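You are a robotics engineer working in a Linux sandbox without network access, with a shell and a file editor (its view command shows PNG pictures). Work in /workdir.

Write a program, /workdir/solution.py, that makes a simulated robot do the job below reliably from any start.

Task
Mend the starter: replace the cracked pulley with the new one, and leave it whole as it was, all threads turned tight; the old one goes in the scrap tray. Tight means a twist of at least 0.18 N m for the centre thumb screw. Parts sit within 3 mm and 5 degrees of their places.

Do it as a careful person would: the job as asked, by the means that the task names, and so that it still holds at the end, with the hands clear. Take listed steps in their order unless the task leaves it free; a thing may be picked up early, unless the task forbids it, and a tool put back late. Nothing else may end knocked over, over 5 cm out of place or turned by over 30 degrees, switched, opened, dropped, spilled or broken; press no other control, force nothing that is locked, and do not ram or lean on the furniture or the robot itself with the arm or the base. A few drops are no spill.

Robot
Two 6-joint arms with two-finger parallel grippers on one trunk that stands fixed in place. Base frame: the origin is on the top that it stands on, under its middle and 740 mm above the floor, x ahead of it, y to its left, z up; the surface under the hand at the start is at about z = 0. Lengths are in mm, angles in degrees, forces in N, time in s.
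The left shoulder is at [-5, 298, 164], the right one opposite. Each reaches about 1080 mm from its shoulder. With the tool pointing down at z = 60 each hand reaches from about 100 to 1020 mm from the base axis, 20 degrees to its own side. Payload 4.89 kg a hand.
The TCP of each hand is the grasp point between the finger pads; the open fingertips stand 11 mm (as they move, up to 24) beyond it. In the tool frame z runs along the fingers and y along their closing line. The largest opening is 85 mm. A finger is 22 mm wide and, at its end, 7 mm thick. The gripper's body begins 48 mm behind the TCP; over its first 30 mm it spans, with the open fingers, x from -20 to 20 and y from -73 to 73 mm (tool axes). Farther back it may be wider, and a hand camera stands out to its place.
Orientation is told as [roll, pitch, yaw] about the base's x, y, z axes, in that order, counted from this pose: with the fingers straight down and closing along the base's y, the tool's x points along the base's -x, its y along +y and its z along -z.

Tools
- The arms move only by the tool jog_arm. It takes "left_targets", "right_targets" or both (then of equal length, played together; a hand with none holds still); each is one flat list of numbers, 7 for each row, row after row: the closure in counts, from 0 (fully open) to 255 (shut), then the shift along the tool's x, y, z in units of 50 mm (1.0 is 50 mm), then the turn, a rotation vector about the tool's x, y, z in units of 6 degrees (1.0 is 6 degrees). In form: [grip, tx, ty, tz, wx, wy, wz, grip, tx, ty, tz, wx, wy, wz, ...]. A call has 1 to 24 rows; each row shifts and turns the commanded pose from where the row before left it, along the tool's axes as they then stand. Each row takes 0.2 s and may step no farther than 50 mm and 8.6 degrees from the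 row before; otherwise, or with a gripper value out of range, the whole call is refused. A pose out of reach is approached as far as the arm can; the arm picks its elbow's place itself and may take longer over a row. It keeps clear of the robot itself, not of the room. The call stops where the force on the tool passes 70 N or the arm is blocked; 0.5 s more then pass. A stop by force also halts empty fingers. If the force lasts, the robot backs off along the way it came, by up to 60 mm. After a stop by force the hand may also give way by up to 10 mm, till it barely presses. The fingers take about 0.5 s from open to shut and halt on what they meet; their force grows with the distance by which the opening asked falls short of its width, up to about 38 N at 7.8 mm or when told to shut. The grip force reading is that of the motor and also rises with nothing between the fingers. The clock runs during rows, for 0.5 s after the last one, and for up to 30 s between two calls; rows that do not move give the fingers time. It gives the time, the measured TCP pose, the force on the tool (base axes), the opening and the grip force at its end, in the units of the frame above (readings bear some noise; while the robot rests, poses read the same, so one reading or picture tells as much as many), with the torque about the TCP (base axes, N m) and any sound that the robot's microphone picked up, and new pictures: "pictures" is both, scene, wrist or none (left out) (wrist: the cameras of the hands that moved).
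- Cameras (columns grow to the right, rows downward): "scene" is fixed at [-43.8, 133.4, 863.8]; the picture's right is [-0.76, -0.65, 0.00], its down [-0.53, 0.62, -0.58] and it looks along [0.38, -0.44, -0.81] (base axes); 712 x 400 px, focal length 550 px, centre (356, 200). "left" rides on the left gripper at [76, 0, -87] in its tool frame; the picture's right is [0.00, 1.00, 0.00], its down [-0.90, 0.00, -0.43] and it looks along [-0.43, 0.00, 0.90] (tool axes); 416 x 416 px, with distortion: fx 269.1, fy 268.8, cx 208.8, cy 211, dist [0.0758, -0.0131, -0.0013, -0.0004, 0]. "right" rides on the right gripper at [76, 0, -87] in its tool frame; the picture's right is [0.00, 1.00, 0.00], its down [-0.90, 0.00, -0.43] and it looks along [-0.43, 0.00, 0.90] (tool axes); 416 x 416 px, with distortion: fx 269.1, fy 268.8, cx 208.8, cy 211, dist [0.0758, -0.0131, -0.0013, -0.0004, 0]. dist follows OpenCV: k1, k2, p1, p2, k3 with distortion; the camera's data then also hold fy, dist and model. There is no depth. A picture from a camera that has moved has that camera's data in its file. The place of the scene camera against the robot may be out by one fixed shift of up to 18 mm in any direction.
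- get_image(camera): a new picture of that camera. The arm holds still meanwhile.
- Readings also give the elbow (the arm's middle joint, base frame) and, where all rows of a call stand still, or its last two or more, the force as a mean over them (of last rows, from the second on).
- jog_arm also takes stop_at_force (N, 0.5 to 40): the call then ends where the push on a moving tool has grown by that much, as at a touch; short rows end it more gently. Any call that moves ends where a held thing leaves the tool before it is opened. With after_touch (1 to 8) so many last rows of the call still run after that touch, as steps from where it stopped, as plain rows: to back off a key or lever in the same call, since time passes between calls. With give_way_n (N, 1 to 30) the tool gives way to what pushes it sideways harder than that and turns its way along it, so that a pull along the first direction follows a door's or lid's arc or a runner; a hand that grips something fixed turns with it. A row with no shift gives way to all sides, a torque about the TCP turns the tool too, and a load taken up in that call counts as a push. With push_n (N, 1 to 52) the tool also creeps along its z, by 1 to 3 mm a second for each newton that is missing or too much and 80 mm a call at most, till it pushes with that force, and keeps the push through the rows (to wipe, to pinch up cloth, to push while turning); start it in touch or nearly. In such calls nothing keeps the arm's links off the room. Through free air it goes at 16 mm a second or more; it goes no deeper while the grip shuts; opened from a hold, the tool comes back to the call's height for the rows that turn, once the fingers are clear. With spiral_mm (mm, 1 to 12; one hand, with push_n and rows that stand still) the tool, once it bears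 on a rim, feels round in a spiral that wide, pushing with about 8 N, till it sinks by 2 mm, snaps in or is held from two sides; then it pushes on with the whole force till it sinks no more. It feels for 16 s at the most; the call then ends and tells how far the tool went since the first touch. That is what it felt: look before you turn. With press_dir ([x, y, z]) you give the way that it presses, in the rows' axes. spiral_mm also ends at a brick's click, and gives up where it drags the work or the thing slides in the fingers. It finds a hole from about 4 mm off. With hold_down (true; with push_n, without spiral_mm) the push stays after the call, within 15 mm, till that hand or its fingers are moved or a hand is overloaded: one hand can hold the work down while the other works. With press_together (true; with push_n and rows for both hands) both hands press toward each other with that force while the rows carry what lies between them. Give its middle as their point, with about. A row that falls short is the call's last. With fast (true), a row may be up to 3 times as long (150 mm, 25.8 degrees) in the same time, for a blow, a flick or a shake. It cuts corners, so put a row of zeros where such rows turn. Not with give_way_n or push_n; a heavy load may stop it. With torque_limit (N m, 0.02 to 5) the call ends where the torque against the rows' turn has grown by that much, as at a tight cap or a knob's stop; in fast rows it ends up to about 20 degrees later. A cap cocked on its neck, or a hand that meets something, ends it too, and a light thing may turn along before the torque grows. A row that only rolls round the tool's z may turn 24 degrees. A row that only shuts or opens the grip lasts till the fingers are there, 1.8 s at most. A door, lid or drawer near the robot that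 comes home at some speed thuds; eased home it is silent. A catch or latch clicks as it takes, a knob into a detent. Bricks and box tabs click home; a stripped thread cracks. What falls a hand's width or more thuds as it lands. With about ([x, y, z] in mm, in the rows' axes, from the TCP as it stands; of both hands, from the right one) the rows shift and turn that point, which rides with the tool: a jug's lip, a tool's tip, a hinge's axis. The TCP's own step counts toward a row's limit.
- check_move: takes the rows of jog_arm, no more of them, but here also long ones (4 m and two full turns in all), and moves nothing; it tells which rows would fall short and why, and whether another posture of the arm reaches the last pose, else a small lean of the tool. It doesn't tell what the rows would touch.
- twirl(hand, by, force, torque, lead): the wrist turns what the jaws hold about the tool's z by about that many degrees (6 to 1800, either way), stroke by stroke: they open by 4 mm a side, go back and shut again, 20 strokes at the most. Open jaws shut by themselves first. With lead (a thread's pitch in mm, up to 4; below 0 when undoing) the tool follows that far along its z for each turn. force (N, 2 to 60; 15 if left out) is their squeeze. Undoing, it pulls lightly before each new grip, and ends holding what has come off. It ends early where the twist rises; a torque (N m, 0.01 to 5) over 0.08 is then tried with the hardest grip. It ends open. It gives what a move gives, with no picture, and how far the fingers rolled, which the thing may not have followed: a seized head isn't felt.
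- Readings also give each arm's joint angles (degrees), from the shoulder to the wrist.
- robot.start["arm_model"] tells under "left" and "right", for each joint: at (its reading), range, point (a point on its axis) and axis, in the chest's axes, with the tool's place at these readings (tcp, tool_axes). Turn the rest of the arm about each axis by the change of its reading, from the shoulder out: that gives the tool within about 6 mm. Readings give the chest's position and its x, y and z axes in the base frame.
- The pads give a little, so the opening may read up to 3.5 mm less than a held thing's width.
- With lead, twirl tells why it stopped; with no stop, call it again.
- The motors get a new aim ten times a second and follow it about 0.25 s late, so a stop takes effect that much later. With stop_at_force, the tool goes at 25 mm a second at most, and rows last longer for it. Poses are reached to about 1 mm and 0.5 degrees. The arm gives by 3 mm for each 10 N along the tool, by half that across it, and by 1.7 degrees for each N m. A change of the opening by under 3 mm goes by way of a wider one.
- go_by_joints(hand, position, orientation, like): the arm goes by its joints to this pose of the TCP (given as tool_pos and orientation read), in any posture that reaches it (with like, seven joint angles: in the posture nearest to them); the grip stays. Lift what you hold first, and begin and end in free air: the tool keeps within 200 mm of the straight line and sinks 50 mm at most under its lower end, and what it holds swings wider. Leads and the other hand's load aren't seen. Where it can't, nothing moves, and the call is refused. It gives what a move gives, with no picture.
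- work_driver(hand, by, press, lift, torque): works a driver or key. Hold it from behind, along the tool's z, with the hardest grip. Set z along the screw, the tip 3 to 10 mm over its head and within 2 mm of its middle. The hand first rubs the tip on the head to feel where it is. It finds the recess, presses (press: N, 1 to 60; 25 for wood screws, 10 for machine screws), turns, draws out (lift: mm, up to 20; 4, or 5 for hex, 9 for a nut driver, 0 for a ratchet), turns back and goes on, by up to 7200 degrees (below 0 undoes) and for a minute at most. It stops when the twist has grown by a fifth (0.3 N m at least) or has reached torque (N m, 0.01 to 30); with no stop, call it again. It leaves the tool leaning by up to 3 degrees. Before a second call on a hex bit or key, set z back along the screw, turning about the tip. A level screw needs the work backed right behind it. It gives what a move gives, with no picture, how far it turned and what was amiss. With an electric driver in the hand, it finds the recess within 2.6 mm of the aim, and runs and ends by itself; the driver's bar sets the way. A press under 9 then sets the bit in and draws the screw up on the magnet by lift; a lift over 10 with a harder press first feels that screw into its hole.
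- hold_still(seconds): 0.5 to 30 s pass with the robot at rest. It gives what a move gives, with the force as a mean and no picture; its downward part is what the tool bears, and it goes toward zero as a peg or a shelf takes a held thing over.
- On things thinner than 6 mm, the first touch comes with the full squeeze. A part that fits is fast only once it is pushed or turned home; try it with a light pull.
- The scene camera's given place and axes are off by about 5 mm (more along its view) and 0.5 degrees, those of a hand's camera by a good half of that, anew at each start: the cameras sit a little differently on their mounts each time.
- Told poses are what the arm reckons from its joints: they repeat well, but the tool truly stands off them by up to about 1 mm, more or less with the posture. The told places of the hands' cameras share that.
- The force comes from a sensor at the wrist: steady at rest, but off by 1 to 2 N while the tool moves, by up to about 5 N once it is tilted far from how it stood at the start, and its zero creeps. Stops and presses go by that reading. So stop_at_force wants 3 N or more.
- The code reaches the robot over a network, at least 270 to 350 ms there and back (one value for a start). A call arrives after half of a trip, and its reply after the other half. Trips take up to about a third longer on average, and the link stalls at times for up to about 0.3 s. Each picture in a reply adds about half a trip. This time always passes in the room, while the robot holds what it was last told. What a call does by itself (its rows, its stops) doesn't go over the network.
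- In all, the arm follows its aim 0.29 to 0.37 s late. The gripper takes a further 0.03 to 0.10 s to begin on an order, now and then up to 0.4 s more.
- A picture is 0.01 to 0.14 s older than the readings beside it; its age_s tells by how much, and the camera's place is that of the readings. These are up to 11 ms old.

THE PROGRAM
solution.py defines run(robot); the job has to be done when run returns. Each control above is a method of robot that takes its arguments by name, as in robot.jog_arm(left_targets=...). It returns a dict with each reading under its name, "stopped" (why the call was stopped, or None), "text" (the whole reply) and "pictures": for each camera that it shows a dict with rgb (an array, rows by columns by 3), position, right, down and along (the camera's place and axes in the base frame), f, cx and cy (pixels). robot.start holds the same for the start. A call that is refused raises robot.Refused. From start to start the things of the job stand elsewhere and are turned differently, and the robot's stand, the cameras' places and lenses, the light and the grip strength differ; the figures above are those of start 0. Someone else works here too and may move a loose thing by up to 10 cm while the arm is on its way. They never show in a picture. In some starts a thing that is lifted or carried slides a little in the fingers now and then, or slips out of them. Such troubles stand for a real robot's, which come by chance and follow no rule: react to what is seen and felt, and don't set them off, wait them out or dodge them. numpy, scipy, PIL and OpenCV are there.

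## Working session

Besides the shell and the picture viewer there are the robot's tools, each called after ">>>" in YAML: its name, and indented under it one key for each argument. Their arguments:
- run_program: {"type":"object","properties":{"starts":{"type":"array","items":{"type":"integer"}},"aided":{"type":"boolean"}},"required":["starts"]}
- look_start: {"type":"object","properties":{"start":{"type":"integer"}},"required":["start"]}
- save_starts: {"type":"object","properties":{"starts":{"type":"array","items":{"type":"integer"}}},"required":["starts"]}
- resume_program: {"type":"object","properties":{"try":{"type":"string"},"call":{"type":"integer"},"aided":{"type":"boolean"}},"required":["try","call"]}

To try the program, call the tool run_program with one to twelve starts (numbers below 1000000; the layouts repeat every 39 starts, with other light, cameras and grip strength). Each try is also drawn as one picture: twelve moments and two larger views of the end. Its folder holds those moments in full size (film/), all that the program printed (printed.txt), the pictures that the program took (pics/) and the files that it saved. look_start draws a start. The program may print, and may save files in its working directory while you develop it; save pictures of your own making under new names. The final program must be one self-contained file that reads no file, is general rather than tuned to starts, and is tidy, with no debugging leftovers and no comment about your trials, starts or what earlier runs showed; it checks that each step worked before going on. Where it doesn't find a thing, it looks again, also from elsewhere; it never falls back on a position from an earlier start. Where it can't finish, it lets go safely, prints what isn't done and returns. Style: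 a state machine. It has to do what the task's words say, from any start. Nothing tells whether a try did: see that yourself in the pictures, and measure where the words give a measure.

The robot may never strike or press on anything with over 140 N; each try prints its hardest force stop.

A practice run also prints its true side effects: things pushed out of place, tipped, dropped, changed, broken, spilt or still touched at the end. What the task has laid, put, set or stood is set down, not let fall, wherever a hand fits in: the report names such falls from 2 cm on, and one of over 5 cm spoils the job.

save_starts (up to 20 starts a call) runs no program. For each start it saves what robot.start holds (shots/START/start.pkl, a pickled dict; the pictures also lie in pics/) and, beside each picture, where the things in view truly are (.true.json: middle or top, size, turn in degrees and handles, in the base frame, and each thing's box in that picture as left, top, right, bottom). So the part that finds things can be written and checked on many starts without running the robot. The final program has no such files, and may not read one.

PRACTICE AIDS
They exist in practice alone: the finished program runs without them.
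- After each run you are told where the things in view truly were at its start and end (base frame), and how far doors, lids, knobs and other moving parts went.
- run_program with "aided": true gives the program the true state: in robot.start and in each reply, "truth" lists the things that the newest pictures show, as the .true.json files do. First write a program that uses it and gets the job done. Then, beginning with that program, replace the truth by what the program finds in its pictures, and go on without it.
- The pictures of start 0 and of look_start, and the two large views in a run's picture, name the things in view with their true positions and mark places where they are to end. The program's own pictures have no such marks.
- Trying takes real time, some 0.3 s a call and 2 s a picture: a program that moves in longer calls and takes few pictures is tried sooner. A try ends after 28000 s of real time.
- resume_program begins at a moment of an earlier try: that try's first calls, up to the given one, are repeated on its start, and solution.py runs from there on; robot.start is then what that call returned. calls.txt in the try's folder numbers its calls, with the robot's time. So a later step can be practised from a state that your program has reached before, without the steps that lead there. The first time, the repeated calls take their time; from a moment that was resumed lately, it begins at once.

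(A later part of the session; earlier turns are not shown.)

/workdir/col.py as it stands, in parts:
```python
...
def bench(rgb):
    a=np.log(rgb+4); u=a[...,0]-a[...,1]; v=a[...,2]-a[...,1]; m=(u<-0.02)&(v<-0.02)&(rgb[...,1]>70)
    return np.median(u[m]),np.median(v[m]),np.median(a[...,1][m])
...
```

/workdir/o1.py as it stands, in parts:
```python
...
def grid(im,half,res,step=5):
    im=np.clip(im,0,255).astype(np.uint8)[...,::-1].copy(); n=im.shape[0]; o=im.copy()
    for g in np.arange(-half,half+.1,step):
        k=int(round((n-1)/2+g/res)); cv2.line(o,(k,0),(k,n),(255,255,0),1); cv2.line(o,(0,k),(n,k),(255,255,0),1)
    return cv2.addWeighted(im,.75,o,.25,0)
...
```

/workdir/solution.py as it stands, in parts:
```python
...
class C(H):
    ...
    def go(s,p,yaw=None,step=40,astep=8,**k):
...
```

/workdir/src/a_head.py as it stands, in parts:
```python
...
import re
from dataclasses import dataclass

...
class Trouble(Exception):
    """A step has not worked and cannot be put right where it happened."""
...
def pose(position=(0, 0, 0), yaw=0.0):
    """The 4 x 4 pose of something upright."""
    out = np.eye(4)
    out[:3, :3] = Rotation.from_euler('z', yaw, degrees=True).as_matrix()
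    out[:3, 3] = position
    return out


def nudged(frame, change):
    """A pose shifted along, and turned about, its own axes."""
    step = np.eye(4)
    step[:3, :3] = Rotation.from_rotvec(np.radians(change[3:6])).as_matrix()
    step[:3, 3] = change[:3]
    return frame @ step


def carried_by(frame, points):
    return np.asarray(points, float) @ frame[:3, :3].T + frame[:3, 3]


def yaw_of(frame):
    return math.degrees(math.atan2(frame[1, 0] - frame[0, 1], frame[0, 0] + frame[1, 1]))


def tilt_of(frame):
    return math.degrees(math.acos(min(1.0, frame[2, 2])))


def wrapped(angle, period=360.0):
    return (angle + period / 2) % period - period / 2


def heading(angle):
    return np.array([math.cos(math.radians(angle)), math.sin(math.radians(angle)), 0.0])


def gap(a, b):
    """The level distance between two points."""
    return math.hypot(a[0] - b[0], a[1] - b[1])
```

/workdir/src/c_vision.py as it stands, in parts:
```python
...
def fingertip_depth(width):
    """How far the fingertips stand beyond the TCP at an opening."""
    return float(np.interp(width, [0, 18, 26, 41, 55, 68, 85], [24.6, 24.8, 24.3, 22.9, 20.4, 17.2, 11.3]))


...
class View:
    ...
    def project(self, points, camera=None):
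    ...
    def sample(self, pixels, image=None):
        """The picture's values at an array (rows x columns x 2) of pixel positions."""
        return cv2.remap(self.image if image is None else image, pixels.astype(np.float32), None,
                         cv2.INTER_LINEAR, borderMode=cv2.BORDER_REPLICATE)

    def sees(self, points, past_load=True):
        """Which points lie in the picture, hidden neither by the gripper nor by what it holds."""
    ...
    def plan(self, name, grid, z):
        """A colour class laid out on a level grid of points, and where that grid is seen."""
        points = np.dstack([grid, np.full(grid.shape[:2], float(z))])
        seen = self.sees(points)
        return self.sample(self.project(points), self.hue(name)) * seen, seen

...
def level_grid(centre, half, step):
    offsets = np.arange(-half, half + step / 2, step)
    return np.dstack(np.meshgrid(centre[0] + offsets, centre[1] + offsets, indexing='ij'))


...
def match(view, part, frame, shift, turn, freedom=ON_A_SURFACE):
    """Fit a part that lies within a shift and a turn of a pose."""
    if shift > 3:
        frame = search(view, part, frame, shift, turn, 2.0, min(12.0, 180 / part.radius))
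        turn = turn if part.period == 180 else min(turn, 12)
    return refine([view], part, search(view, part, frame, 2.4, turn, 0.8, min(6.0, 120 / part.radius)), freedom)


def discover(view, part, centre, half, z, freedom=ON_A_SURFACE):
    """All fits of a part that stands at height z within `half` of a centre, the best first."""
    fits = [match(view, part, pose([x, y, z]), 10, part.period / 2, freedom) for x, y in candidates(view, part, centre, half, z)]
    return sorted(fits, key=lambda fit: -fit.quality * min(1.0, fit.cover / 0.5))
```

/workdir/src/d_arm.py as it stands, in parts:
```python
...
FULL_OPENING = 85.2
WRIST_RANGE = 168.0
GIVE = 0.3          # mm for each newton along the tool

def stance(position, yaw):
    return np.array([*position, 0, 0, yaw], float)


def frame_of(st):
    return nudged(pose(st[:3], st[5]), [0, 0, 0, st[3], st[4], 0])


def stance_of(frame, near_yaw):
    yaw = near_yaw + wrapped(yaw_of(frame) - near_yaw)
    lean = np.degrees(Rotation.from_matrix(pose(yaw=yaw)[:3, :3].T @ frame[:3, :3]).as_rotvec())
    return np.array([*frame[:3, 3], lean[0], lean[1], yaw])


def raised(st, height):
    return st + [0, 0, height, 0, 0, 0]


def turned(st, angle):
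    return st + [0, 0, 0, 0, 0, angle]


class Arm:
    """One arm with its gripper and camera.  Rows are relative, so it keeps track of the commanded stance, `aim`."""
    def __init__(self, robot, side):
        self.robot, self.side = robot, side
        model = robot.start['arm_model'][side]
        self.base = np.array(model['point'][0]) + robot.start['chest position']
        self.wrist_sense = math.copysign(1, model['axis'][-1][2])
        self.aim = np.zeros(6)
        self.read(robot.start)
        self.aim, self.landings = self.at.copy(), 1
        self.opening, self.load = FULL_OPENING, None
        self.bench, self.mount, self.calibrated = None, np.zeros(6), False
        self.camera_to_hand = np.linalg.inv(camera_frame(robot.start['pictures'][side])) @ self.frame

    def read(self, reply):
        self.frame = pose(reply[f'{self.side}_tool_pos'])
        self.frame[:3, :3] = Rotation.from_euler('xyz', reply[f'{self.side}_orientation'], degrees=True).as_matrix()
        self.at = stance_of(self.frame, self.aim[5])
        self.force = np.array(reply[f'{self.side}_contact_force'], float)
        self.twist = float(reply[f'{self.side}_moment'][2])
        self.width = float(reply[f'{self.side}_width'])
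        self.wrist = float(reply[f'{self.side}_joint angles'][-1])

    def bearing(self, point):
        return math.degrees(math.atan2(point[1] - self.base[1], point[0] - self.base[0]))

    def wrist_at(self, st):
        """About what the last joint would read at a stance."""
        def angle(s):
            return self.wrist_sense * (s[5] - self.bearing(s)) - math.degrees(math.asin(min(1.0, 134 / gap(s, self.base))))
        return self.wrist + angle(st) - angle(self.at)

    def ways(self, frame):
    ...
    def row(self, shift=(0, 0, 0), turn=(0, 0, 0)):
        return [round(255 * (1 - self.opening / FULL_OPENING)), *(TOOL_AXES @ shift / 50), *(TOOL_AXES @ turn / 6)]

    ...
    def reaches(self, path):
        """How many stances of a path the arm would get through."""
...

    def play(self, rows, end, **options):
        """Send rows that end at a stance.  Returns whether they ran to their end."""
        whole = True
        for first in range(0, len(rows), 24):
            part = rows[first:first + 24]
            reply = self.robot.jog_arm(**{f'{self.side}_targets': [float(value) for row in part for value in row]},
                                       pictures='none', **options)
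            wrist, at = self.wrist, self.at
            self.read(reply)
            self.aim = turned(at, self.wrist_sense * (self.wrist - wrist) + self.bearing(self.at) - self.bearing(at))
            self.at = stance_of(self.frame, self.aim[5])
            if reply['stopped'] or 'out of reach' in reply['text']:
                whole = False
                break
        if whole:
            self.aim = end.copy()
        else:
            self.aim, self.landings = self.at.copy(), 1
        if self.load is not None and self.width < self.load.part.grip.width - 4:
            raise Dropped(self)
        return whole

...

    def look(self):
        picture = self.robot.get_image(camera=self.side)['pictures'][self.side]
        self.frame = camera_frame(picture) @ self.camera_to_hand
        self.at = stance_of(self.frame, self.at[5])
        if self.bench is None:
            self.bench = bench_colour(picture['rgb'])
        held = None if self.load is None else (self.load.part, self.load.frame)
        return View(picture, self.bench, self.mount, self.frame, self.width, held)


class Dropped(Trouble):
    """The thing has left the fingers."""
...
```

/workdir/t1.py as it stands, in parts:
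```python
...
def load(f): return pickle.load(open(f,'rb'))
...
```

```bash
cd /workdir; cut -c1-150 runs/016_start11/printed.txt | head -40
```

```text
 t 614.2 pos [312.4, -317.7, 78.1] ori [0.4, 0.4, 144.8] F [0.3, 0.3, 0.1] M [-0.06, 0.03, 0.0] w 38.5 gf 0.1 q [61.2, 45.2, 0.0, 66.4, 112.0, 89.8, -
push tool 160.1 z 82.0 Fz [-0.9, 2.8, 8.5] Mz 0.03 w 25.5 rel 291.0 h -170.0 35.0 
undo0 tool 165.8 z 81.9 Fz [-0.8, 2.7, 8.4] Mz -0.08 w 25.5 rel 297.0 h -170.0 35.0 
undo1 tool 171.7 z 82.0 Fz [-1.0, 2.7, 8.2] Mz -0.06 w 25.5 rel 303.0 h -170.0 35.0 
undo2 tool 177.8 z 82.0 Fz [-0.6, 2.0, 6.4] Mz -0.04 w 25.5 rel 309.0 h -170.0 35.0 
undo3 tool -170.3 z 82.0 Fz [-1.1, 2.0, 6.3] Mz -0.03 w 25.5 rel 321.0 h -170.0 35.0 
undo4 tool -158.3 z 82.0 Fz [-0.5, 1.5, 6.2] Mz -0.02 w 25.5 rel 333.0 h -170.0 35.0 
undo5 tool -146.1 z 82.0 Fz [-1.0, 2.2, 8.2] Mz -0.04 w 25.5 rel 345.0 h -170.0 35.0 
undo6 tool -128.4 z 82.1 Fz [-1.0, 2.5, 8.2] Mz -0.03 w 25.5 rel 3.0 h -170.0 35.0 
undo7 tool -110.2 z 82.1 Fz [-0.9, 2.6, 8.3] Mz -0.03 w 25.5 rel 21.0 h -170.0 35.0 
undo8 tool -92.4 z 82.2 Fz [-0.8, 2.7, 7.9] Mz -0.03 w 25.5 rel 39.0 h -170.0 35.0 
undo9 tool -68.4 z 82.2 Fz [-0.3, 3.1, 8.0] Mz -0.02 w 25.5 rel 63.0 h -170.0 35.0 
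do0 tool -80.1 z 82.2 Fz [-1.1, 2.1, 8.4] Mz 0.04 w 25.5 rel 51.0 h -170.0 35.0 
do1 tool -91.8 z 82.1 Fz [-0.8, 2.3, 8.3] Mz 0.02 w 25.5 rel 40.0 h -170.0 35.0 
do2 tool -103.8 z 82.1 Fz [-0.6, 2.3, 8.3] Mz 0.01 w 25.5 rel 28.0 h -170.0 35.0 
do3 tool -115.9 z 82.1 Fz [-0.7, 2.1, 7.9] Mz 0.01 w 25.5 rel 16.0 h -170.0 35.0 
do4 tool -128.0 z 82.0 Fz [-0.9, 2.6, 8.4] Mz 0.03 w 25.5 rel 3.0 h -170.0 35.0 
do5 tool -139.9 z 82.0 Fz [-0.7, 2.5, 8.2] Mz 0.03 w 25.5 rel 352.0 h -170.0 35.0 
do6 tool -152.0 z 82.0 Fz [-0.9, 2.8, 8.5] Mz 0.01 w 25.5 rel 339.0 h -170.0 35.0 
do7 tool -164.0 z 81.9 Fz [-0.9, 2.8, 8.5] Mz 0.02 w 25.5 rel 327.0 h -170.0 35.0 
do8 tool -175.8 z 81.9 Fz [-1.0, 3.5, 8.3] Mz 0.03 w 25.5 rel 316.0 h -170.0 35.0 
do9 tool 172.1 z 81.9 Fz [-1.4, 3.4, 8.3] Mz 0.06 w 25.5 rel 304.0 h -170.0 35.0 
do10 tool 160.5 z 81.9 Fz [-1.0, 2.2, 8.5] Mz 0.14 w 25.5 rel 292.0 h -170.0 35.0 
do11 tool 148.3 z 81.7 Fz [-0.4, 1.8, 8.0] Mz 0.19 w 25.5 rel 281.0 h -170.0 35.0 
do12 tool 136.6 z 81.6 Fz [0.4, 0.3, 8.2] Mz 0.34 w 25.5 rel 273.0 h -170.0 35.0 
do13 tool 124.3 z 81.5 Fz [-0.6, -0.4, 7.9] Mz 0.28 w 25.5 rel 271.0 h 180.0 35.0 
do14 tool 123.5 z 81.4 Fz [2.1, 0.2, 7.2] Mz 0.23 w 25.5 rel 272.0 h 179.0 35.0 
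do15 tool 123.3 z 81.4 Fz [3.2, 1.0, 7.6] Mz 0.15 w 25.5 rel 272.0 h 179.0 35.0 
do16 tool 123.2 z 81.3 Fz [2.3, 1.2, 7.8] Mz 0.14 w 25.5 rel 272.0 h 179.0 35.0 
do17 tool 123.1 z 81.3 Fz [3.8, 0.4, 7.0] Mz 0.02 w 25.5 rel 272.0 h 179.0 35.0 
regrip tool -100.3 z 78.3 Fz [2.5, -0.8, 2.4] Mz -0.03 w 25.2 rel 272.0 h 179.0 35.0 
free0 tool -109.0 z 78.0 Fz [-0.7, 0.1, 4.3] Mz 0.21 w 25.5 rel 271.0 h 173.0 35.0 
free1 tool -118.0 z 77.9 Fz [0.9, 1.2, 1.2] Mz 0.05 w 25.5 rel 272.0 h 164.0 35.0 
free2 tool -127.2 z 77.8 Fz [1.2, 0.1, 0.4] Mz 0.07 w 25.5 rel 271.0 h 156.0 35.0 
free3 tool -136.2 z 77.8 Fz [-0.2, -0.9, 0.5] Mz 0.1 w 25.5 rel 271.0 h 147.0 35.0 
freeback0 tool -127.4 z 77.9 Fz [1.1, -0.6, 0.4] Mz 0.02 w 25.5 rel 271.0 h 155.0 35.0 
freeback1 tool -118.5 z 77.8 Fz [-0.1, -0.3, 0.1] Mz -0.1 w 25.5 rel 271.0 h 163.0 35.0 
freeback2 tool -109.4 z 77.7 Fz [-0.9, 0.5, 4.1] Mz -0.37 w 25.5 rel 272.0 h 171.0 35.0 
freeback3 tool -100.4 z 77.7 Fz [1.5, -0.8, 0.1] Mz -0.03 w 25.5 rel 271.0 h 180.0 35.0 
```

```bash
cd /workdir; python3 - <<'E'
s=open('src/d_arm.py').read()
s=s.replace("""        self.aim = np.zeros(6)
        self.read(robot.start)
        self.aim, self.landings = self.at.copy(), 1
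""","""        self.read(robot.start)
        self.aim, self.landings, self.waiting = self.at.copy(), 1, []
""")
s=s.replace("""        self.at = stance_of(self.frame, self.aim[5])
        self.force =""","""        wrist = reply[f'{self.side}_joint angles'][-1]
        self.at = stance_of(self.frame, self.wrist_sense * wrist + self.bearing(self.frame[:3, 3]))
        self.force =""")
s=s.replace("""        self.wrist = float(reply[f'{self.side}_joint angles'][-1])
""","")
s=s.replace("""        def angle(s):
            return self.wrist_sense * (s[5] - self.bearing(s)) - math.degrees(math.asin(min(1.0, 134 / gap(s, self.base))))
        return self.wrist + angle(st) - angle(self.at)
""","""        return self.wrist_sense * (st[5] - self.bearing(st)) - math.degrees(math.asin(min(1.0, WRIST_OFFSET / gap(st, self.base))))
""")
s=s.replace("WRIST_RANGE = 168.0\n","WRIST_RANGE = 166.0\nWRIST_OFFSET = 134.0    # of the wrist from the upright plane in which the arm bends\n")
a=s.index("    def play("); b=s.index("    def look(")
s=s[:a]+'''    def play(self, rows, end, later=False, **options):
        """Send rows that end at a stance, or keep them for the next call.  Returns whether they ran to their end."""
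        self.waiting += rows
        self.aim = end.copy()
        whole = True
        while self.waiting and not later:
            rows, self.waiting = self.waiting[:24], self.waiting[24:]
            reply = self.robot.jog_arm(**{f'{self.side}_targets': [float(value) for row in rows for value in row]},
                                       pictures='none', **options)
            self.read(reply)
            if reply['stopped'] or 'out of reach' in reply['text']:
                whole, self.waiting, self.aim, self.landings = False, [], self.at.copy(), 1
        if self.load is not None and self.width < self.load.part.grip.width - 4:
            raise Dropped(self)
        return whole

    def move(self, *path, step=48.0, later=False, **options):
        """Go through stances.  Each free landing also tells a little about where the aim truly is."""
        force = self.force
        whole = self.play(sum(self.rows(path, step, 8.4), []) + [self.row()] * (not later), path[-1], later, **options)
        if whole and not later and np.linalg.norm(self.force - force) < 2:
            self.landings += 1
            self.aim += (self.at - self.aim) / min(self.landings, 4)
        return whole

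    def roll(self, angle, row_angle=23.0, before=0, after=0, **options):
        """Turn about the tool's own axis, with rows at rest before and after."""
        count = math.ceil(abs(angle) / row_angle)
        rows = [self.row()] * before + [self.row(turn=(0, 0, angle / max(count, 1)))] * count + [self.row()] * after
        whole = self.play(rows, stance_of(nudged(frame_of(self.aim), [0, 0, 0, 0, 0, angle]), self.aim[5] + angle), **options)
        if 'push_n' in options:
            self.aim[2] = self.at[2] - GIVE * options['push_n']
        return whole

    def rest(self):
        """Stand still for steady readings."""
        self.play([self.row()] * 3, self.aim)

    def open_to(self, opening, later=False):
        self.opening = opening
        self.play([self.row()], self.aim, later)

'''+s[b:]
open('src/d_arm.py','w').write(s)
E
cat > src/e_room.py <<'E'
# ---------------------------------------------------------------- the workplace

class Thing:
    """A part and where it is: in the base frame, or against the thing or hand that bears it."""

    def __init__(self, part, offset=None, base=None):
        self.part, self.offset, self.base = part, offset, base

    @property
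    def frame(self):
        return self.offset if self.base is None else self.base.frame @ self.offset

    @property
    def position(self):
        return self.frame[:3, 3]

    @property
    def in_hand(self):
        return isinstance(self.base, Arm) or isinstance(self.base, Thing) and self.base.in_hand

    def put(self, frame, base=None):
        self.offset, self.base = frame if base is None else np.linalg.inv(base.frame) @ frame, base


@dataclass
class Seat:
    """Where a thing is to go."""
    base: Thing         # None for the bare bench
    offset: np.ndarray
    period: float       # the turn after which it fits again; 0 if any way round will do
    entry: float = 0.0  # how far above its seat it may first touch

    @property
    def frame(self):
        return self.offset if self.base is None else self.base.frame @ self.offset

    def turns(self):
        return np.arange(0, 360, self.period or 15)


class Room:
    """A map of where the bench is bare and of how high anything unknown may stand on it."""
    CELL, TALL = 5.0, 285.0

    def __init__(self):
        self.grid = level_grid((250, -250), 600, self.CELL)
        self.bare = np.zeros(self.grid.shape[:2], bool)
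        self.height = np.full(self.grid.shape[:2], self.TALL, np.float32)

    def cell(self, points):
        index = np.round((np.asarray(points)[..., :2] - self.grid[0, 0]) / self.CELL).astype(int).clip(0, len(self.grid) - 1)
        return index[..., 0], index[..., 1]

    def within(self, centre, radius):
        return np.linalg.norm(self.grid - centre[:2], axis=2) < radius

    def add(self, view, things):
        """A line of sight that ends on the bench, the mat or a known thing runs through free air."""
        self.bare |= view.plan('bench', self.grid, 0)[0] > 0.5
        blocked = ((view.hue('bench') < 0.3) & (view.hue('black') < 0.3)).astype(np.uint8)
        for thing in things:
            rim = np.array([(thing.part.radius + 8) * heading(a) + [0, 0, z] for a in range(0, 360, 20) for z in (0, thing.part.height)])
            cv2.fillConvexPoly(blocked, cv2.convexHull(view.project(rim + thing.position).astype(np.int32)), 0)
        for operation, size in ((cv2.MORPH_OPEN, 4), (cv2.MORPH_CLOSE, 21), (cv2.MORPH_OPEN, 21)):
            blocked = cv2.morphologyEx(blocked, operation, cv2.getStructuringElement(cv2.MORPH_ELLIPSE, (size, size)))
        for z in np.arange(0, self.TALL, 25):
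            points = np.dstack([self.grid, np.full(self.height.shape, z)])
            free = view.sees(points) & (view.sample(view.project(points), blocked) == 0)
            self.height[free] = np.minimum(self.height[free], z)

    def heights(self, things=()):
        """The height map with known things on it, all grown by a margin."""
        heights = self.height.copy()
        for thing in things:
            near = self.within(thing.position, thing.part.radius)
            heights[near] = np.maximum(heights[near], thing.position[2] + thing.part.height)
        return cv2.dilate(heights, cv2.getStructuringElement(cv2.MORPH_ELLIPSE, (5, 5)))

    def lowest(self, heights, arm, stances):
        """The least TCP height at which the hand and its load pass over the map at all these stances."""
        finger, tip = arm.width / 2 + 8, -fingertip_depth(arm.width)
        outline = [(x, s * y, z) for s in (1, -1) for x, y, z in
                   ((11, finger, tip), (-11, finger, tip), (20, 73, 35), (-20, 73, 35), (-100, 22, 62), (55, 25, 125))]
        if arm.load is not None:
            outline += [arm.load.offset[:3, 3] + r * arm.load.part.radius * heading(a) for a in range(0, 360, 45) for r in (0.4, 1)]
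        points = np.array([carried_by(frame_of(st * [1, 1, 0, 1, 1, 1]), outline) for st in stances])
        return float((heights[self.cell(points)] - points[..., 2]).max())


E
cat > src/f_skills.py <<'E'
# ---------------------------------------------------------------- finding, picking and placing

HIGH = 330.0        # a TCP height that clears everything on the bench
LOOKOUTS = [((280, 60), -90), ((280, -120), -90), ((280, -300), -90), ((470, -260), -90),
            ((200, -150), -150), ((420, -420), -90), ((450, -50), 0), ((250, 100), -170), ((400, -600), -90), ((300, -650), -170)]


class Handling:
    """What both arms can do with the things on the bench."""

    def __init__(self, robot):
        self.left, self.right = Arm(robot, 'left'), Arm(robot, 'right')
        self.room = Room()
        self.things = []

    def other(self, arm):
        return self.right if arm is self.left else self.left

    def standing(self):
        return [thing for thing in self.things if thing.offset is not None and not thing.in_hand
                and (thing.base is None or thing.base.frame is not None)]

    # ---- getting about

    def detours(self, arm, start, goal):
        """Ways from one stance to another, as the stances between them."""
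        ways = []
        arc_start, arc_end = arm.bearing(start), arm.bearing(goal)
        if min(gap(start + t * (goal - start), arm.base) for t in np.linspace(0, 1, 9)) < 330 and abs(arc_end - arc_start) > 15:
            shares = np.linspace(0, 1, math.ceil(abs(arc_end - arc_start) / 20) + 1)
            for radii in ((gap(start, arm.base), gap(goal, arm.base)), (265, 265), (300, 300)):
                ways.append([stance(arm.base + np.interp(t, (0, 1), radii) * heading(arc_start + t * (arc_end - arc_start)),
                                    start[5] + t * (goal[5] - start[5])) for t in shares])
        middle = (start[:3] + goal[:3]) / 2
        middle += 90 * heading(self.other(arm).bearing(middle))
        return [[], [stance(start[:3], goal[5])], [stance(goal[:3], start[5])],
                [stance(middle, start[5]), stance(middle, goal[5])], *ways]

    def route(self, arm, goal, then=()):
        """The lowest clear path to a stance from which the stances `then` are in reach too, or None."""
        start, heights = arm.aim, self.room.heights(self.standing())
        depth = fingertip_depth(arm.width) if arm.load is None else -arm.load.offset[2, 3]
        options = []
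        for between in self.detours(arm, start, goal):
            way = np.array([start, *between, goal])
            lengths = np.linalg.norm(np.diff(way[:, :2], axis=0), axis=1) + np.abs(np.diff(way[:, 5]))
            passed = np.concatenate([np.linspace(a, b, int(n / 15) + 2) for a, b, n in zip(way, way[1:], lengths)])
            least = max(self.room.lowest(heights, arm, passed), 40 + depth) + 10
            for level in (least, max(least, HIGH)):
                way[:, 2] = np.interp(np.r_[0, np.cumsum(lengths)], (0, lengths.sum() + 1e-6), (max(start[2], level), max(goal[2], level)))
                options.append((lengths.sum() + 4 * level, [*way.copy(), goal]))
        for _, path in sorted(options, key=lambda option: option[0])[:9]:
            reached = arm.reaches([*path, *then])
            if reached == len(path) + len(then):
                return path
            if reached >= len(path) - 1:
                break
        return None

    def travel(self, arm, goal):
        path = self.route(arm, goal)
        if path is None or not arm.move(*path):
            raise Trouble(f'the {arm.side} arm does not get to {np.round(goal[:3])}')

    def can_work_at(self, arm, st):
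        """Whether a stance is in reach from above, with some room for corrections."""
        nearer = st + [*(-3 * heading(self.other(arm).bearing(st)))[:2], -3, 0, 0, 0]
        return self.route(arm, raised(st, 45), [st, turned(nearer, 3), turned(nearer, -3)]) is not None

    def awkwardness(self, arm, st, heights):
        """A cost for working at a stance: the hand near something tall, or its camera toward the other arm."""
        other = self.other(arm)
        crowding = max(0.0, 1 - (gap(st, other.base) - 130) / 130)
        return (0.03 * min(100.0, max(0.0, self.room.lowest(heights, arm, [st]) - st[2] - 30))
                + 3 * crowding * (1 + math.cos(math.radians(st[5] - other.bearing(st)))))

    # ---- looking

    def recognise(self, arm, view, thing):
        """Correct a thing's pose from a picture.  Returns whether the picture shows it."""
        part, freedom = thing.part, ON_A_SURFACE if arm.calibrated else AT_ANY_HEIGHT
        if thing.base is not None:
            if not self.recognise(arm, view, thing.base):
                return False
            if not part.period:
                return True
            fits = [match(view, part, thing.frame, 2, 8, freedom)]
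        else:
            fits = [match(view, part, thing.frame, 8, 12, freedom)]
            if fits[0].quality < 0.72:
                fits = [fit for fit in discover(view, part, thing.position, 170, thing.position[2], freedom)
                        if fit.quality > 0.75 and fit.cover > 0.3] + fits
        if fits[0].quality < 0.6 or fits[0].cover < 0.15:
            return False
        self.accept(thing, fits[0], thing.position[2])
        return True

    @staticmethod
    def accept(thing, fit, z):
        """Take over a fit, keeping the known height and, of the turns that look alike, the one nearest to the last."""
        yaw = yaw_of(fit.frame)
        if thing.offset is not None:
            yaw = yaw_of(thing.frame) + (wrapped(yaw - yaw_of(thing.frame), thing.part.period) if thing.part.period else 0)
        thing.put(pose([*fit.frame[:2, 3], z], yaw), thing.base)

    def look_down_on(self, arm, point, height, back):
        """Yield pictures of a point from above, each from another side."""
        for yaw in (0, -70, 70, 140, -140):
            for st in arm.ways(pose(np.array([point[0], point[1], height]) + back * heading(arm.at[5] + yaw), arm.at[5] + yaw))[:1]:
                path = self.route(arm, st)
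                if path is not None and arm.move(*path):
                    yield arm.look()

    def look_about(self, arm, lookouts=LOOKOUTS):
        """Yield pictures of the bench from high up."""
        for point, yaw in lookouts:
            for st in arm.ways(pose([*point, HIGH], yaw))[:1]:
                path = self.route(arm, st)
                if path is not None and arm.move(*path):
                    yield arm.look()

    def sighting(self, views, part, z):
        """The best fit of a part anywhere in these pictures, or None."""
        fits = [fit for view in views for fit in discover(view, part, (250, -250), 520, z, AT_ANY_HEIGHT)
                if fit.quality > 0.75 and fit.cover > 0.25]
        return max(fits, default=None, key=lambda fit: sum(other.quality ** 4 * other.cover for other in fits
                                                           if gap(other.frame[:3, 3], fit.frame[:3, 3]) < 15))

    def find(self, arm, thing):
        """Look for a thing that is not where it was thought to be: first round about there, then everywhere."""
        while isinstance(thing.base, Thing):
            thing = thing.base
        for height, back in ((150, 60), (270, 40)):
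            for view in islice(self.look_down_on(arm, thing.position, height, back), 2):
                if self.recognise(arm, view, thing):
                    return
        for view in self.look_about(arm):
            fit = self.sighting([view], thing.part, thing.position[2])
            if fit is not None:
                self.accept(thing, fit, thing.position[2])
                return
        raise Trouble(f'the {thing.part.name} is not to be seen')

    def calibrate(self, arm, thing):
        """Find how the camera truly sits on the hand, from pictures of one thing with the wrist turned all ways."""
        arm.open_to(FULL_OPENING, later=True)
        views, frames, places = [], [], [(0, 105), (55, 135), (25, 200)]
        wrists = sorted((-130, -65, 0, 65, 130), reverse=arm.wrist_at(arm.at) > 0)
        for index, wrist in enumerate(wrists):
            yaw = arm.wrist_sense * (wrist - arm.wrist_at(stance(thing.position, 0)))
            for back, z in places[index % 2:] + places[:index % 2]:
                path = self.route(arm, stance([*(thing.position + back * heading(yaw))[:2], z], yaw))
                if path is not None and arm.move(*path):
                    view = arm.look()
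                    if not self.recognise(arm, view, thing):
                        self.find(arm, thing)
                        raise Trouble(f'the {thing.part.name} was not where it had been')
                    views.append(view)
                    frames.append(refine([view], thing.part, thing.frame, AT_ANY_HEIGHT, reaches=(8, 5, 3, 2)).frame)
                    break
        fit = refine(views, thing.part, thing.frame, (30, 30, 0.01, 0, 0, 30), mount_freedom=(2, 2, 4, 0.2, 0.2, 0.2), seeds=frames) if views else None
        if len(views) < 3 or fit.quality < 0.7:
            raise Trouble(f'the pictures of the {thing.part.name} do not agree')
        arm.mount, arm.calibrated = fit.mount, True
        self.accept(thing, fit, thing.position[2])

    def check_load(self, arm, view):
        """Measure how the held thing sits in the fingers."""
        thing = arm.load
        axes = nudged(arm.frame, [0, 0, 5 - fingertip_depth(arm.width), 0, 0, 0])
        fit = refine([view], thing.part, thing.frame, (2, 0.4, 0.25, 0, 0.3, 3), axes, reaches=(5, 3, 2, 2))
        if fit.quality > 0.5:
            thing.put(fit.frame, arm)

    # ---- picking and placing

    def hand_at(self, thing, turn):
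        return nudged(thing.frame, [*thing.part.grip.point, 0, 0, turn])

    def placings(self, arm, seat, in_hand, from_yaw, heights):
        """(cost, turn on the seat, stance) for each way to set a thing on a seat, the cheapest first."""
        options = []
        for turn in seat.turns():
            for st in arm.ways(nudged(seat.frame, [0, 0, 0, 0, 0, turn]) @ np.linalg.inv(in_hand)):
                options.append((abs(st[5] - from_yaw) / 100 + self.awkwardness(arm, st, heights), turn, st))
        return sorted(options, key=lambda option: option[0])

    def choose_grip(self, arm, thing, seat):
        """The hand's turn against a thing and its stance, such that the thing can be set on its seat as well."""
        heights, options = self.room.heights(), []
        for turn in thing.part.grip.turns:
            hand = self.hand_at(thing, turn)
            for st in arm.ways(hand):
                tied = seat is not None and seat.period
                ends = self.placings(arm, seat, np.linalg.inv(hand) @ thing.frame, st[5], heights) if tied else []
                cost = abs(st[5] - arm.at[5]) / 100 + self.awkwardness(arm, st, heights) + (ends[0][0] if ends else 20 * bool(tied))
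                options.append((cost, turn, st, ends))
        usable = []
        for _, turn, st, ends in sorted(options, key=lambda option: option[0]):
            if self.can_work_at(arm, st):
                if not ends or any(self.can_work_at(arm, end) for _, _, end in ends):
                    return turn, st
                usable.append((turn, st))
        if not usable:
            raise Trouble(f'the {thing.part.name} is out of reach')
        return usable[0]

    def hover_over(self, arm, thing, seat=None):
        """Bring the open hand over a thing and see it there.  Returns the stance in which to grip it."""
        arm.open_to(thing.part.grip.opening, later=True)
        for _ in range(4):
            turn, planned = self.choose_grip(arm, thing, seat)
            self.travel(arm, raised(planned, 45))
            if not self.recognise(arm, arm.look(), thing):
                self.find(arm, thing)
                continue
            st = stance_of(self.hand_at(thing, turn), planned[5])
            if gap(st, planned) < 8 and abs(st[5] - planned[5]) < 8:
                return st
        raise Trouble(f'the {thing.part.name} does not stay where it was seen')

    def descend(self, arm, st):
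        """Lower the open hand round a thing."""
        arm.move(raised(st, 30))
        if not arm.move(st, step=5, stop_at_force=7):
            arm.move(raised(arm.aim, 45))
            raise Trouble('the fingers met something on their way down')

    def take_hold(self, arm, thing):
        """Note a thing as held, centred between the fingers."""
        grip = thing.part.grip
        offset = np.linalg.inv(arm.frame) @ thing.frame
        offset[1, 3] -= carried_by(offset, [*grip.point[:2], 0])[1]
        thing.offset, thing.base, arm.load = offset, arm, thing

    def pick(self, arm, thing, seat):
        grip = thing.part.grip
        self.descend(arm, self.hover_over(arm, thing, seat))
        arm.open_to(grip.squeeze, later=True)
        arm.rest()
        if abs(arm.width - grip.width) > 2.5:
            arm.open_to(grip.opening, later=True)
            arm.move(raised(arm.aim, 45))
            raise Trouble(f'the fingers did not close on the {thing.part.name}')
        self.take_hold(arm, thing)
        if not arm.move(raised(arm.aim, 12), step=4, stop_at_force=10):
            self.let_go(arm, thing.frame)
            raise Trouble(f'the {thing.part.name} does not come free')

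    def lower(self, arm, st, seat):
        """Feel the held thing down to a stance.  Returns whether it has got there."""
        arm.move(raised(st, seat.entry + 4), raised(st, seat.entry + 4))
        free = arm.force[2]
        for depth in (2, 4.5, 7):
            if not arm.move(raised(st, -depth), step=1.3, stop_at_force=4) or arm.force[2] - free > 1.5:
                break
        for radius in (0, 0.8, 1.5) if seat.entry else ():
            if arm.at[2] - st[2] < 1.5:
                break
            here = np.array([*st[:2], arm.aim[2], *st[3:]])
            twist = 2 * radius if seat.period else 0
            circle = [here + [*(radius * heading(a))[:2], 0, 0, 0, twist * math.sin(math.radians(2 * a))] for a in range(0, 450, 45)]
            arm.play(sum(arm.rows([here, *circle, here], 3, 4), []) + [arm.row()] * 6, here, push_n=5)
            arm.aim[2] = arm.at[2] - 5 * GIVE
        return abs(arm.at[2] - st[2]) < (1.5 if seat.entry else 4)

    def let_go(self, arm, frame, base=None):
        thing, arm.load = arm.load, None
        thing.put(frame, base)
        arm.move(np.array([*arm.aim[:2], max(arm.aim[2], arm.at[2] - 0.5), *arm.aim[3:]]), later=True)
        arm.open_to(thing.part.grip.opening, later=True)
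        arm.move(raised(arm.aim, 45))

    def place(self, arm, seat):
        thing = arm.load
        for _ in range(6):
            options = self.placings(arm, seat, thing.offset, arm.at[5], self.room.heights())
            turn, planned = next(((turn, st) for _, turn, st in options if self.can_work_at(arm, st)), (None, None))
            if planned is None:
                raise Trouble(f'the place for the {thing.part.name} is out of reach')
            self.travel(arm, raised(planned, seat.entry + 12))
            view = arm.look()
            self.check_load(arm, view)
            if seat.base is not None and not self.recognise(arm, view, seat.base):
                self.find(arm, seat.base)
                continue
            frame = nudged(seat.frame, [0, 0, 0, 0, 0, turn])
            st = stance_of(frame @ np.linalg.inv(thing.offset), planned[5])
            if gap(st, planned) > 8 or abs(st[5] - planned[5]) > 8:
                continue
            if self.lower(arm, st, seat):
                self.let_go(arm, frame, seat.base)
                return
            arm.move(raised(st, seat.entry + 12), step=10)
        raise Trouble(f'the {thing.part.name} does not go into its place')

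    def bench_seat(self, thing, near, arms):
        """A bare spot of the bench near a point, clear of everything, where all these arms can work."""
        bare = self.room.bare.copy()
        for other in self.standing():
            bare &= ~self.room.within(other.position, other.part.radius + 5)
        room, from_tall = (cv2.distanceTransform(mask.astype(np.uint8), cv2.DIST_L2, 5) * Room.CELL for mask in (bare, self.room.height < 120))
        cost = np.linalg.norm(self.room.grid - near[:2], axis=2) + 2 * (150 - from_tall).clip(0) + 3 * (thing.part.radius + 35 - room).clip(0)
        for arm in (self.left, self.right):
            cost += 3 * ((310 if arm in arms else 240) - np.linalg.norm(self.room.grid - arm.base[:2], axis=2)).clip(0)
        cost += 3 * (200 - np.linalg.norm(self.room.grid, axis=2)).clip(0)
        cost[room < thing.part.radius + 15] = np.inf
        for _ in range(8):
            spot = self.room.grid[np.unravel_index(cost.argmin(), cost.shape)]
            if np.isfinite(cost.min()) and self.can_work_at(arms[0], stance([*spot, thing.part.grip.point[2]], arms[0].bearing(spot))):
                return Seat(None, pose([*spot, 0]), 0)
            cost[self.room.within(spot, 50)] = np.inf
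        raise Trouble(f'there is no room on the bench for the {thing.part.name}')

    def transfer(self, arm, thing, seat):
        """Take a thing to its seat and see that it is there."""
        if arm.load is not thing:
            self.pick(arm, thing, seat)
        self.place(arm, seat)


E
cat > src/g_job.py <<'E'
# ---------------------------------------------------------------- the job

class Repair(Handling):
    """The job as a state machine.  Each state returns the next one, and may be entered again after trouble."""
    TRIES = 4
    PUSH = 7.0              # on the screw while turning it, so that the loose housing stays put
    TIGHT, TIGHT_AIM = 0.20, 0.26

    def __init__(self, robot):
        super().__init__(robot)
        self.housing, self.new, self.stand, self.tray = Thing(HOUSING), Thing(NEW_PULLEY), Thing(STAND), Thing(TRAY)
        self.old = Thing(OLD_PULLEY, pose((0, 0, PULLEY_SEAT)), self.housing)
        self.plate = Thing(PLATE, pose((0, 0, PLATE_SEAT)), self.housing)
        self.screw = Thing(SCREW, pose((0, 0, SCREW_HOME)), self.housing)
        self.pawls = [Thing(PAWL, pin, self.old) for pin in PINS]
        self.things = [self.housing, self.new, self.stand, self.tray]
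        self.wound = 0.0    # how far the screw has been turned in the present direction

    def run(self):
        state, troubles = self.clear_the_right_arm, 0
        while state is not None:
            try:
                state, troubles = state(), 0
            except Trouble as trouble:
                troubles += 1
                print(f'{state.__name__}: {trouble}')
                if troubles == self.TRIES:
                    print('not done')
                    return

    def clear_the_right_arm(self):
        self.travel(self.right, stance([*(self.right.base + 520 * heading(-150))[:2], HIGH],
                                       self.right.at[5] - 150 - self.right.bearing(self.right.at)))
        return self.survey

    def survey(self):
        wanted = {self.housing: MAT_TOP, self.new: 0, self.stand: 0, self.tray: 0}
        views = []
        for view in self.look_about(self.left):
            views.append(view)
            if len(views) >= 4:
                for thing, z in wanted.items():
                    if thing.offset is None and (fit := self.sighting(views, thing.part, z)):
                        self.accept(thing, fit, z)
                if all(thing.offset is not None for thing in wanted):
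                    break
        else:
            raise Trouble('not found: ' + ', '.join(thing.part.name for thing in wanted if thing.offset is None))
        self.things = [*wanted, self.old, self.plate, self.screw, *self.pawls]
        for view in views:
            self.room.add(view, self.things)
        return self.calibrate_left

    def calibrate_left(self):
        self.calibrate(self.left, self.housing)
        return self.undo_screw

    def straddle_screw(self):
        """Bring the open fingers round the screw's head.  Returns that stance and the yaws between which it can turn."""
        arm = self.left
        st = self.hover_over(arm, self.screw)
        self.descend(arm, st)
        limits = []
        for sense in (-1, 1):
            sweep = [s for s in (turned(st, sense * a) for a in range(12, 290, 12)) if abs(arm.wrist_at(s)) < WRIST_RANGE]
            limits.append(st[5] + sense * max(0, 12 * arm.reaches(sweep) - 4))
        if limits[1] - limits[0] < 50:
            raise Trouble('there is no room to turn the screw')
        return st, limits[0], limits[1]

    def grip_screw(self, st, yaw, squeeze):
        """Let go of the screw's head, turn the wrist to a yaw and grip the head anew."""
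        arm = self.left
        if arm.opening < SCREW.grip.width:
            arm.move(raised(arm.aim, GIVE * self.PUSH), later=True)
            arm.open_to(SCREW.grip.opening, later=True)
        arm.roll(yaw - arm.aim[5], later=True)
        arm.move(stance([*st[:2], self.screw.position[2] + SCREW.grip.point[2]], yaw), later=True)
        arm.open_to(squeeze)
        if abs(arm.width - SCREW.grip.width) > 2.5:
            arm.open_to(SCREW.grip.opening, later=True)
            arm.move(raised(arm.aim, 45))
            raise Trouble('the fingers did not close on the screw')

    def turn_screw(self, angle, **options):
        """Turn the gripped screw (above 0 undoes), pushing on it.  Returns whether the turn ran to its end."""
        yaw = self.left.at[5]
        whole = self.left.roll(angle, before=2, push_n=self.PUSH, **options)
        turn = self.left.at[5] - yaw
        self.wound += abs(turn)
        self.screw.offset[2, 3] = np.clip(self.screw.offset[2, 3] + THREAD_PITCH * turn / 360, SCREW_HOME, THREAD_START)
        return whole

    def undo_screw(self):
        arm = self.left
        st, first, last = self.straddle_screw()
        enough = 360 * (THREAD_START - SCREW_HOME) / THREAD_PITCH + 300
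        for _ in range(3):
            while self.wound < enough:
                self.grip_screw(st, first, 0 if self.wound == 0 else SCREW.grip.squeeze)
                if self.wound == 0:
                    self.turn_screw(40, row_angle=8)
                self.turn_screw(min(last - arm.aim[5], enough - self.wound + 10))
            arm.move(raised(arm.aim, GIVE * self.PUSH), later=True)
            arm.rest()
            self.take_hold(arm, self.screw)
            self.screw.offset[:2, 3] = 0
            arm.move(raised(arm.aim, 3), step=1.5, later=True)
            arm.rest()
            weight = -arm.force[2]
            if weight < 1.6:
                arm.move(raised(arm.aim, 12), step=4)
                return self.stow_screw
            arm.move(raised(arm.aim, -3), step=1.5)
            arm.load, self.screw.base, self.screw.offset = None, self.housing, pose((0, 0, THREAD_START))
            enough += 360
        raise Trouble('the screw does not come out of its thread')

    def stow_screw(self):
        self.transfer(self.left, self.screw, Seat(self.stand, pose((0, 0, 8)), 0, 12))
        self.screw.put(self.screw.frame)
        self.recognise(self.left, self.left.look(), self.screw)
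        return self.remove_plate

    def remove_plate(self):
        self.transfer(self.left, self.plate, self.bench_seat(self.plate, self.housing.position, [self.left]))
        self.recognise(self.left, self.left.look(), self.plate)
        return self.read_pulley

    def read_pulley(self):
        """The lugs look alike every third of a turn; the old pulley's slot tells which way the shaft's wings lie."""
        for view in self.look_down_on(self.left, self.housing.position, 120, 55):
            if self.recognise(self.left, view, self.housing):
                scores = {}
                for turn in (0, 120, 240):
                    pulley = nudged(self.housing.frame, [0, 0, PULLEY_SEAT, 0, 0, turn])
                    scores[turn] = min(match(view, PAWL, pulley @ pin, 2, 10).quality for pin in PINS)
                turn = max(scores, key=scores.get)
                if scores[turn] > 0.6:
                    self.housing.put(nudged(self.housing.frame, [0, 0, 0, 0, 0, turn]))
                    return self.remove_pulley
        raise Trouble('the pawls on the old pulley are not to be seen')

    def remove_pulley(self):
        self.transfer(self.left, self.old, self.bench_seat(self.old, self.housing.position, [self.left, self.right]))
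        self.recognise(self.left, self.left.look(), self.old)
        return self.fit_pulley

    def fit_pulley(self):
        self.transfer(self.left, self.new, Seat(self.housing, pose((0, 0, PULLEY_SEAT)), 180, 33))
        self.recognise(self.left, self.left.look(), self.new)
        return self.fit_pawls

    def fit_pawls(self):
        for pawl, pin in zip(self.pawls, PINS):
            if pawl.base is not self.new:
                self.transfer(self.left, pawl, Seat(self.new, nudged(pin, [0, 0, 0, 0, 0, 2]), 360, 10))
                self.recognise(self.left, self.left.look(), pawl)
                return self.fit_pawls
        return self.fit_plate

    def fit_plate(self):
        self.transfer(self.left, self.plate, Seat(self.housing, pose((0, 0, PLATE_SEAT)), 0, 5))
        return self.start_screw

    def start_screw(self):
        self.transfer(self.left, self.screw, Seat(self.housing, pose((0, 0, THREAD_START)), 0, 6))
        self.wound = 0.0
        return self.tighten_screw

    def tighten_screw(self):
        arm = self.left
        st, last, first = self.straddle_screw()
        loose = 360 * (THREAD_START - SCREW_HOME) / THREAD_PITCH - 330
        while True:
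            if self.wound > loose + 1500:
                raise Trouble('the screw does not get tight')
            self.grip_screw(st, first, SCREW.grip.squeeze)
            if self.wound < loose - 10:
                self.turn_screw(max(last - first, self.wound - loose), torque_limit=0.12)
            if self.wound >= loose - 10 and arm.aim[5] > last + 10:
                self.turn_screw(last - arm.aim[5], row_angle=7, torque_limit=0.09, after=3)
            if arm.twist > 0.08:
                arm.roll(0, after=4, push_n=self.PUSH)
                if arm.twist > 0.07:
                    break
        self.grip_screw(st, first, 0)
        twists = [0.0]
        while arm.aim[5] > last + 5 and twists[-1] < self.TIGHT_AIM and sum(twist > 0.15 for twist in twists) < 6:
            self.turn_screw(-5, after=4)
            twists.append(arm.twist)
        print('twists', twists)
        arm.move(raised(arm.aim, GIVE * self.PUSH), later=True)
        arm.open_to(SCREW.grip.opening, later=True)
        arm.move(raised(arm.aim, 60))
        if max(twists) < self.TIGHT:
            raise Trouble(f'the screw took a twist of only {max(twists):.2f} N m')
        return self.clear_the_left_arm

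    def clear_the_left_arm(self):
        self.recognise(self.left, self.left.look(), self.housing)
        self.travel(self.left, stance([*(self.left.base + 450 * heading(-20))[:2], HIGH], -20))
        return self.calibrate_right

    def calibrate_right(self):
        self.calibrate(self.right, self.old)
        return self.scrap_pulley

    def scrap_pulley(self):
        self.transfer(self.right, self.old, Seat(self.tray, pose((0, 0, 4)), 0))
        self.recognise(self.right, self.right.look(), self.old)
        self.right.move(raised(self.right.aim, 120))
        return None


def run(robot):
    Repair(robot).run()
E
sed -i 's/^from dataclasses import dataclass/from dataclasses import dataclass\nfrom itertools import islice/' src/a_head.py
cat > src/z_dev.py <<'E'


# ================= development wrapper (not part of the final program) =================
import pickle, time, traceback
np.set_printoptions(suppress=True, linewidth=200, precision=1)
_L = open('log.txt', 'w')
_S = dict(t=0, n=0, truth=None, job=None)
def _log(*a):
    print('%6.1f' % _S['t'], *a, file=_L, flush=True)
class _Robot:
    def __init__(s, r): s.r = r; s.start = r.start; s.Refused = r.Refused
    def check_move(s, **k):
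        x = s.r.check_move(**k); _S['checks'] = _S.get('checks', 0) + 1
        if 'short' in x['text']: _log('      chk', x['text'][:130])
        return x
    def jog_arm(s, **k):
        x = s.r.jog_arm(**k); _S['t'] = x['t']; h = 'left' if 'left_targets' in k else 'right'
        o = {a: b for a, b in k.items() if not a.endswith('targets') and a != 'pictures'}
        extra = ' | '.join(t for t in x['text'].split('\n') if not t.startswith(('left_', 'right_', 'chest', 't:', 'left joints', 'right joints')))
        _log('    jog', h[0], len(k[h + '_targets']) // 7, o or '', x[h + '_tool_pos'], x[h + '_orientation'], 'F', x[h + '_contact_force'], 'Mz', x[h + '_moment'][2], 'w', x[h + '_width'], x[h + '_gripper_force'], extra[:200])
        return x
    def get_image(s, **k):
        x = s.r.get_image(**k); _S['pic'] = x['pictures'][k['camera']]; _S['truth'] = x.get('truth'); return x
_NAMES = {'housing': 'recoil starter housing', 'pawl': 'starter pawl', 'thumb screw': 'centre thumb screw'}
_MID = {'housing': (0, -10, 0), 'pawl': (7, -1.45, 0)}
def _versus(thing):
    T = [t for t in _S['truth'] or [] if t['name'] == _NAMES.get(thing.part.name, thing.part.name)]
    if not T: return ''
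    c = carried_by(thing.frame, _MID.get(thing.part.name, (0, 0, 0))); t = min(T, key=lambda t: gap(t['centre'], c))
    if thing.part is HOUSING: c = carried_by(pose(thing.position, t['yaw']), (0, -10, 0))
    return 'ERR %s z%.1f yaw %.1f tilt %s' % (c[:2] - t['centre'][:2], thing.position[2] - t['foot_top_z'][0], wrapped(yaw_of(thing.frame) - t['yaw'], thing.part.period) if thing.part.period else 0, t['tilt'])
def _wrap(cls, name, after):
    f = getattr(cls, name)
    def g(*a, **k):
        r = f(*a, **k); after(r, *a, **k); return r
    g.__name__ = name; setattr(cls, name, g)
def _looked(view, arm):
    _S['n'] += 1; job = _S['job']
    pickle.dump(dict(pic=_S['pic'], truth=_S['truth'], bench=arm.bench, mount=arm.mount, hand=view.hand, width=view.width, held=None if arm.load is None else (arm.load.part.name, arm.load.frame),
                     things=[(t.part.name, t.frame) for t in job.things if t.offset is not None]), open('v%03d.pkl' % _S['n'], 'wb'))
    _log('  look', _S['n'], arm.side, arm.at)
_wrap(Arm, 'look', _looked)
_refine = refine
def refine(*a, **k):
    r = _refine(*a, **k); _S['fit'] = r; _S.setdefault('fits', []).append('%.2f/%.2f' % (r.quality, r.cover)); return r
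def _fits():
    f = _S.pop('fits', []); return ' '.join(f[-5:])
_wrap(Handling, 'recognise', lambda r, s, arm, view, th: _log('  rec', th.part.name, r, _fits(), th.position, '%.1f' % yaw_of(th.frame), _versus(th)))
_wrap(Handling, 'check_load', lambda r, s, arm, view: _log('  load', arm.load.part.name, _fits(), arm.load.offset[:3, 3], 'yaw %.1f tilt %.1f' % (yaw_of(arm.load.offset), tilt_of(arm.load.offset)), _versus(arm.load)))
_wrap(Handling, 'take_hold', lambda r, s, arm, th: _log('  hold', th.part.name, th.offset[:3, 3], 'yaw %.1f' % yaw_of(th.offset)))
_wrap(Handling, 'calibrate', lambda r, s, arm, th: _log('  cal', np.round(arm.mount, 2).tolist(), _fits(), _versus(th)))
_wrap(Handling, 'lower', lambda r, s, arm, st, seat: _log('  lower', r, 'over %.1f' % (arm.at[2] - st[2]), 'miss', (arm.at - st)))
_wrap(Handling, 'bench_seat', lambda r, s, th, *a: _log('  spot', th.part.name, r.offset[:3, 3]))
_wrap(Repair, 'straddle_screw', lambda r, s: _log('  straddle', r))
for _n in [n for n, f in vars(Repair).items() if callable(f) and f.__code__.co_argcount == 1 and n not in ('run', 'straddle_screw') and not n.startswith('_')]:
    def _mk(f, n):
        def g(s):
            _log('STATE', n); t0 = time.process_time()
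            try: return f(s)
            except Trouble as e:
                _log('TROUBLE', n, e); raise
            finally:
                _log('  end', n, 'cpu %.1f' % (time.process_time() - t0))
                if n == 'survey': pickle.dump((s.room.bare, s.room.height), open('room.pkl', 'wb'))
        g.__name__ = n; return g
    setattr(Repair, _n, _mk(getattr(Repair, _n), _n))
_init = Repair.__init__
def _init2(s, robot): _init(s, robot); _S['job'] = s
Repair.__init__ = _init2
_run = run
def run(robot):
    try: _run(_Robot(robot))
    except Exception:
        _log(traceback.format_exc()); print(traceback.format_exc()[-600:])
E
cat > build.sh <<'E'
#!/bin/bash
cd /workdir; cat src/[a-g]_*.py > solution.py
[ "$1" = final ] || cat src/z_dev.py >> solution.py
python3 -c "import ast,sys; exec(compile(open('solution.py').read().replace(\"open('log.txt', 'w')\",'None'),'solution.py','exec'))" && wc -l solution.py
E
chmod +x build.sh; ./build.sh
```

```text
1275 solution.py
```

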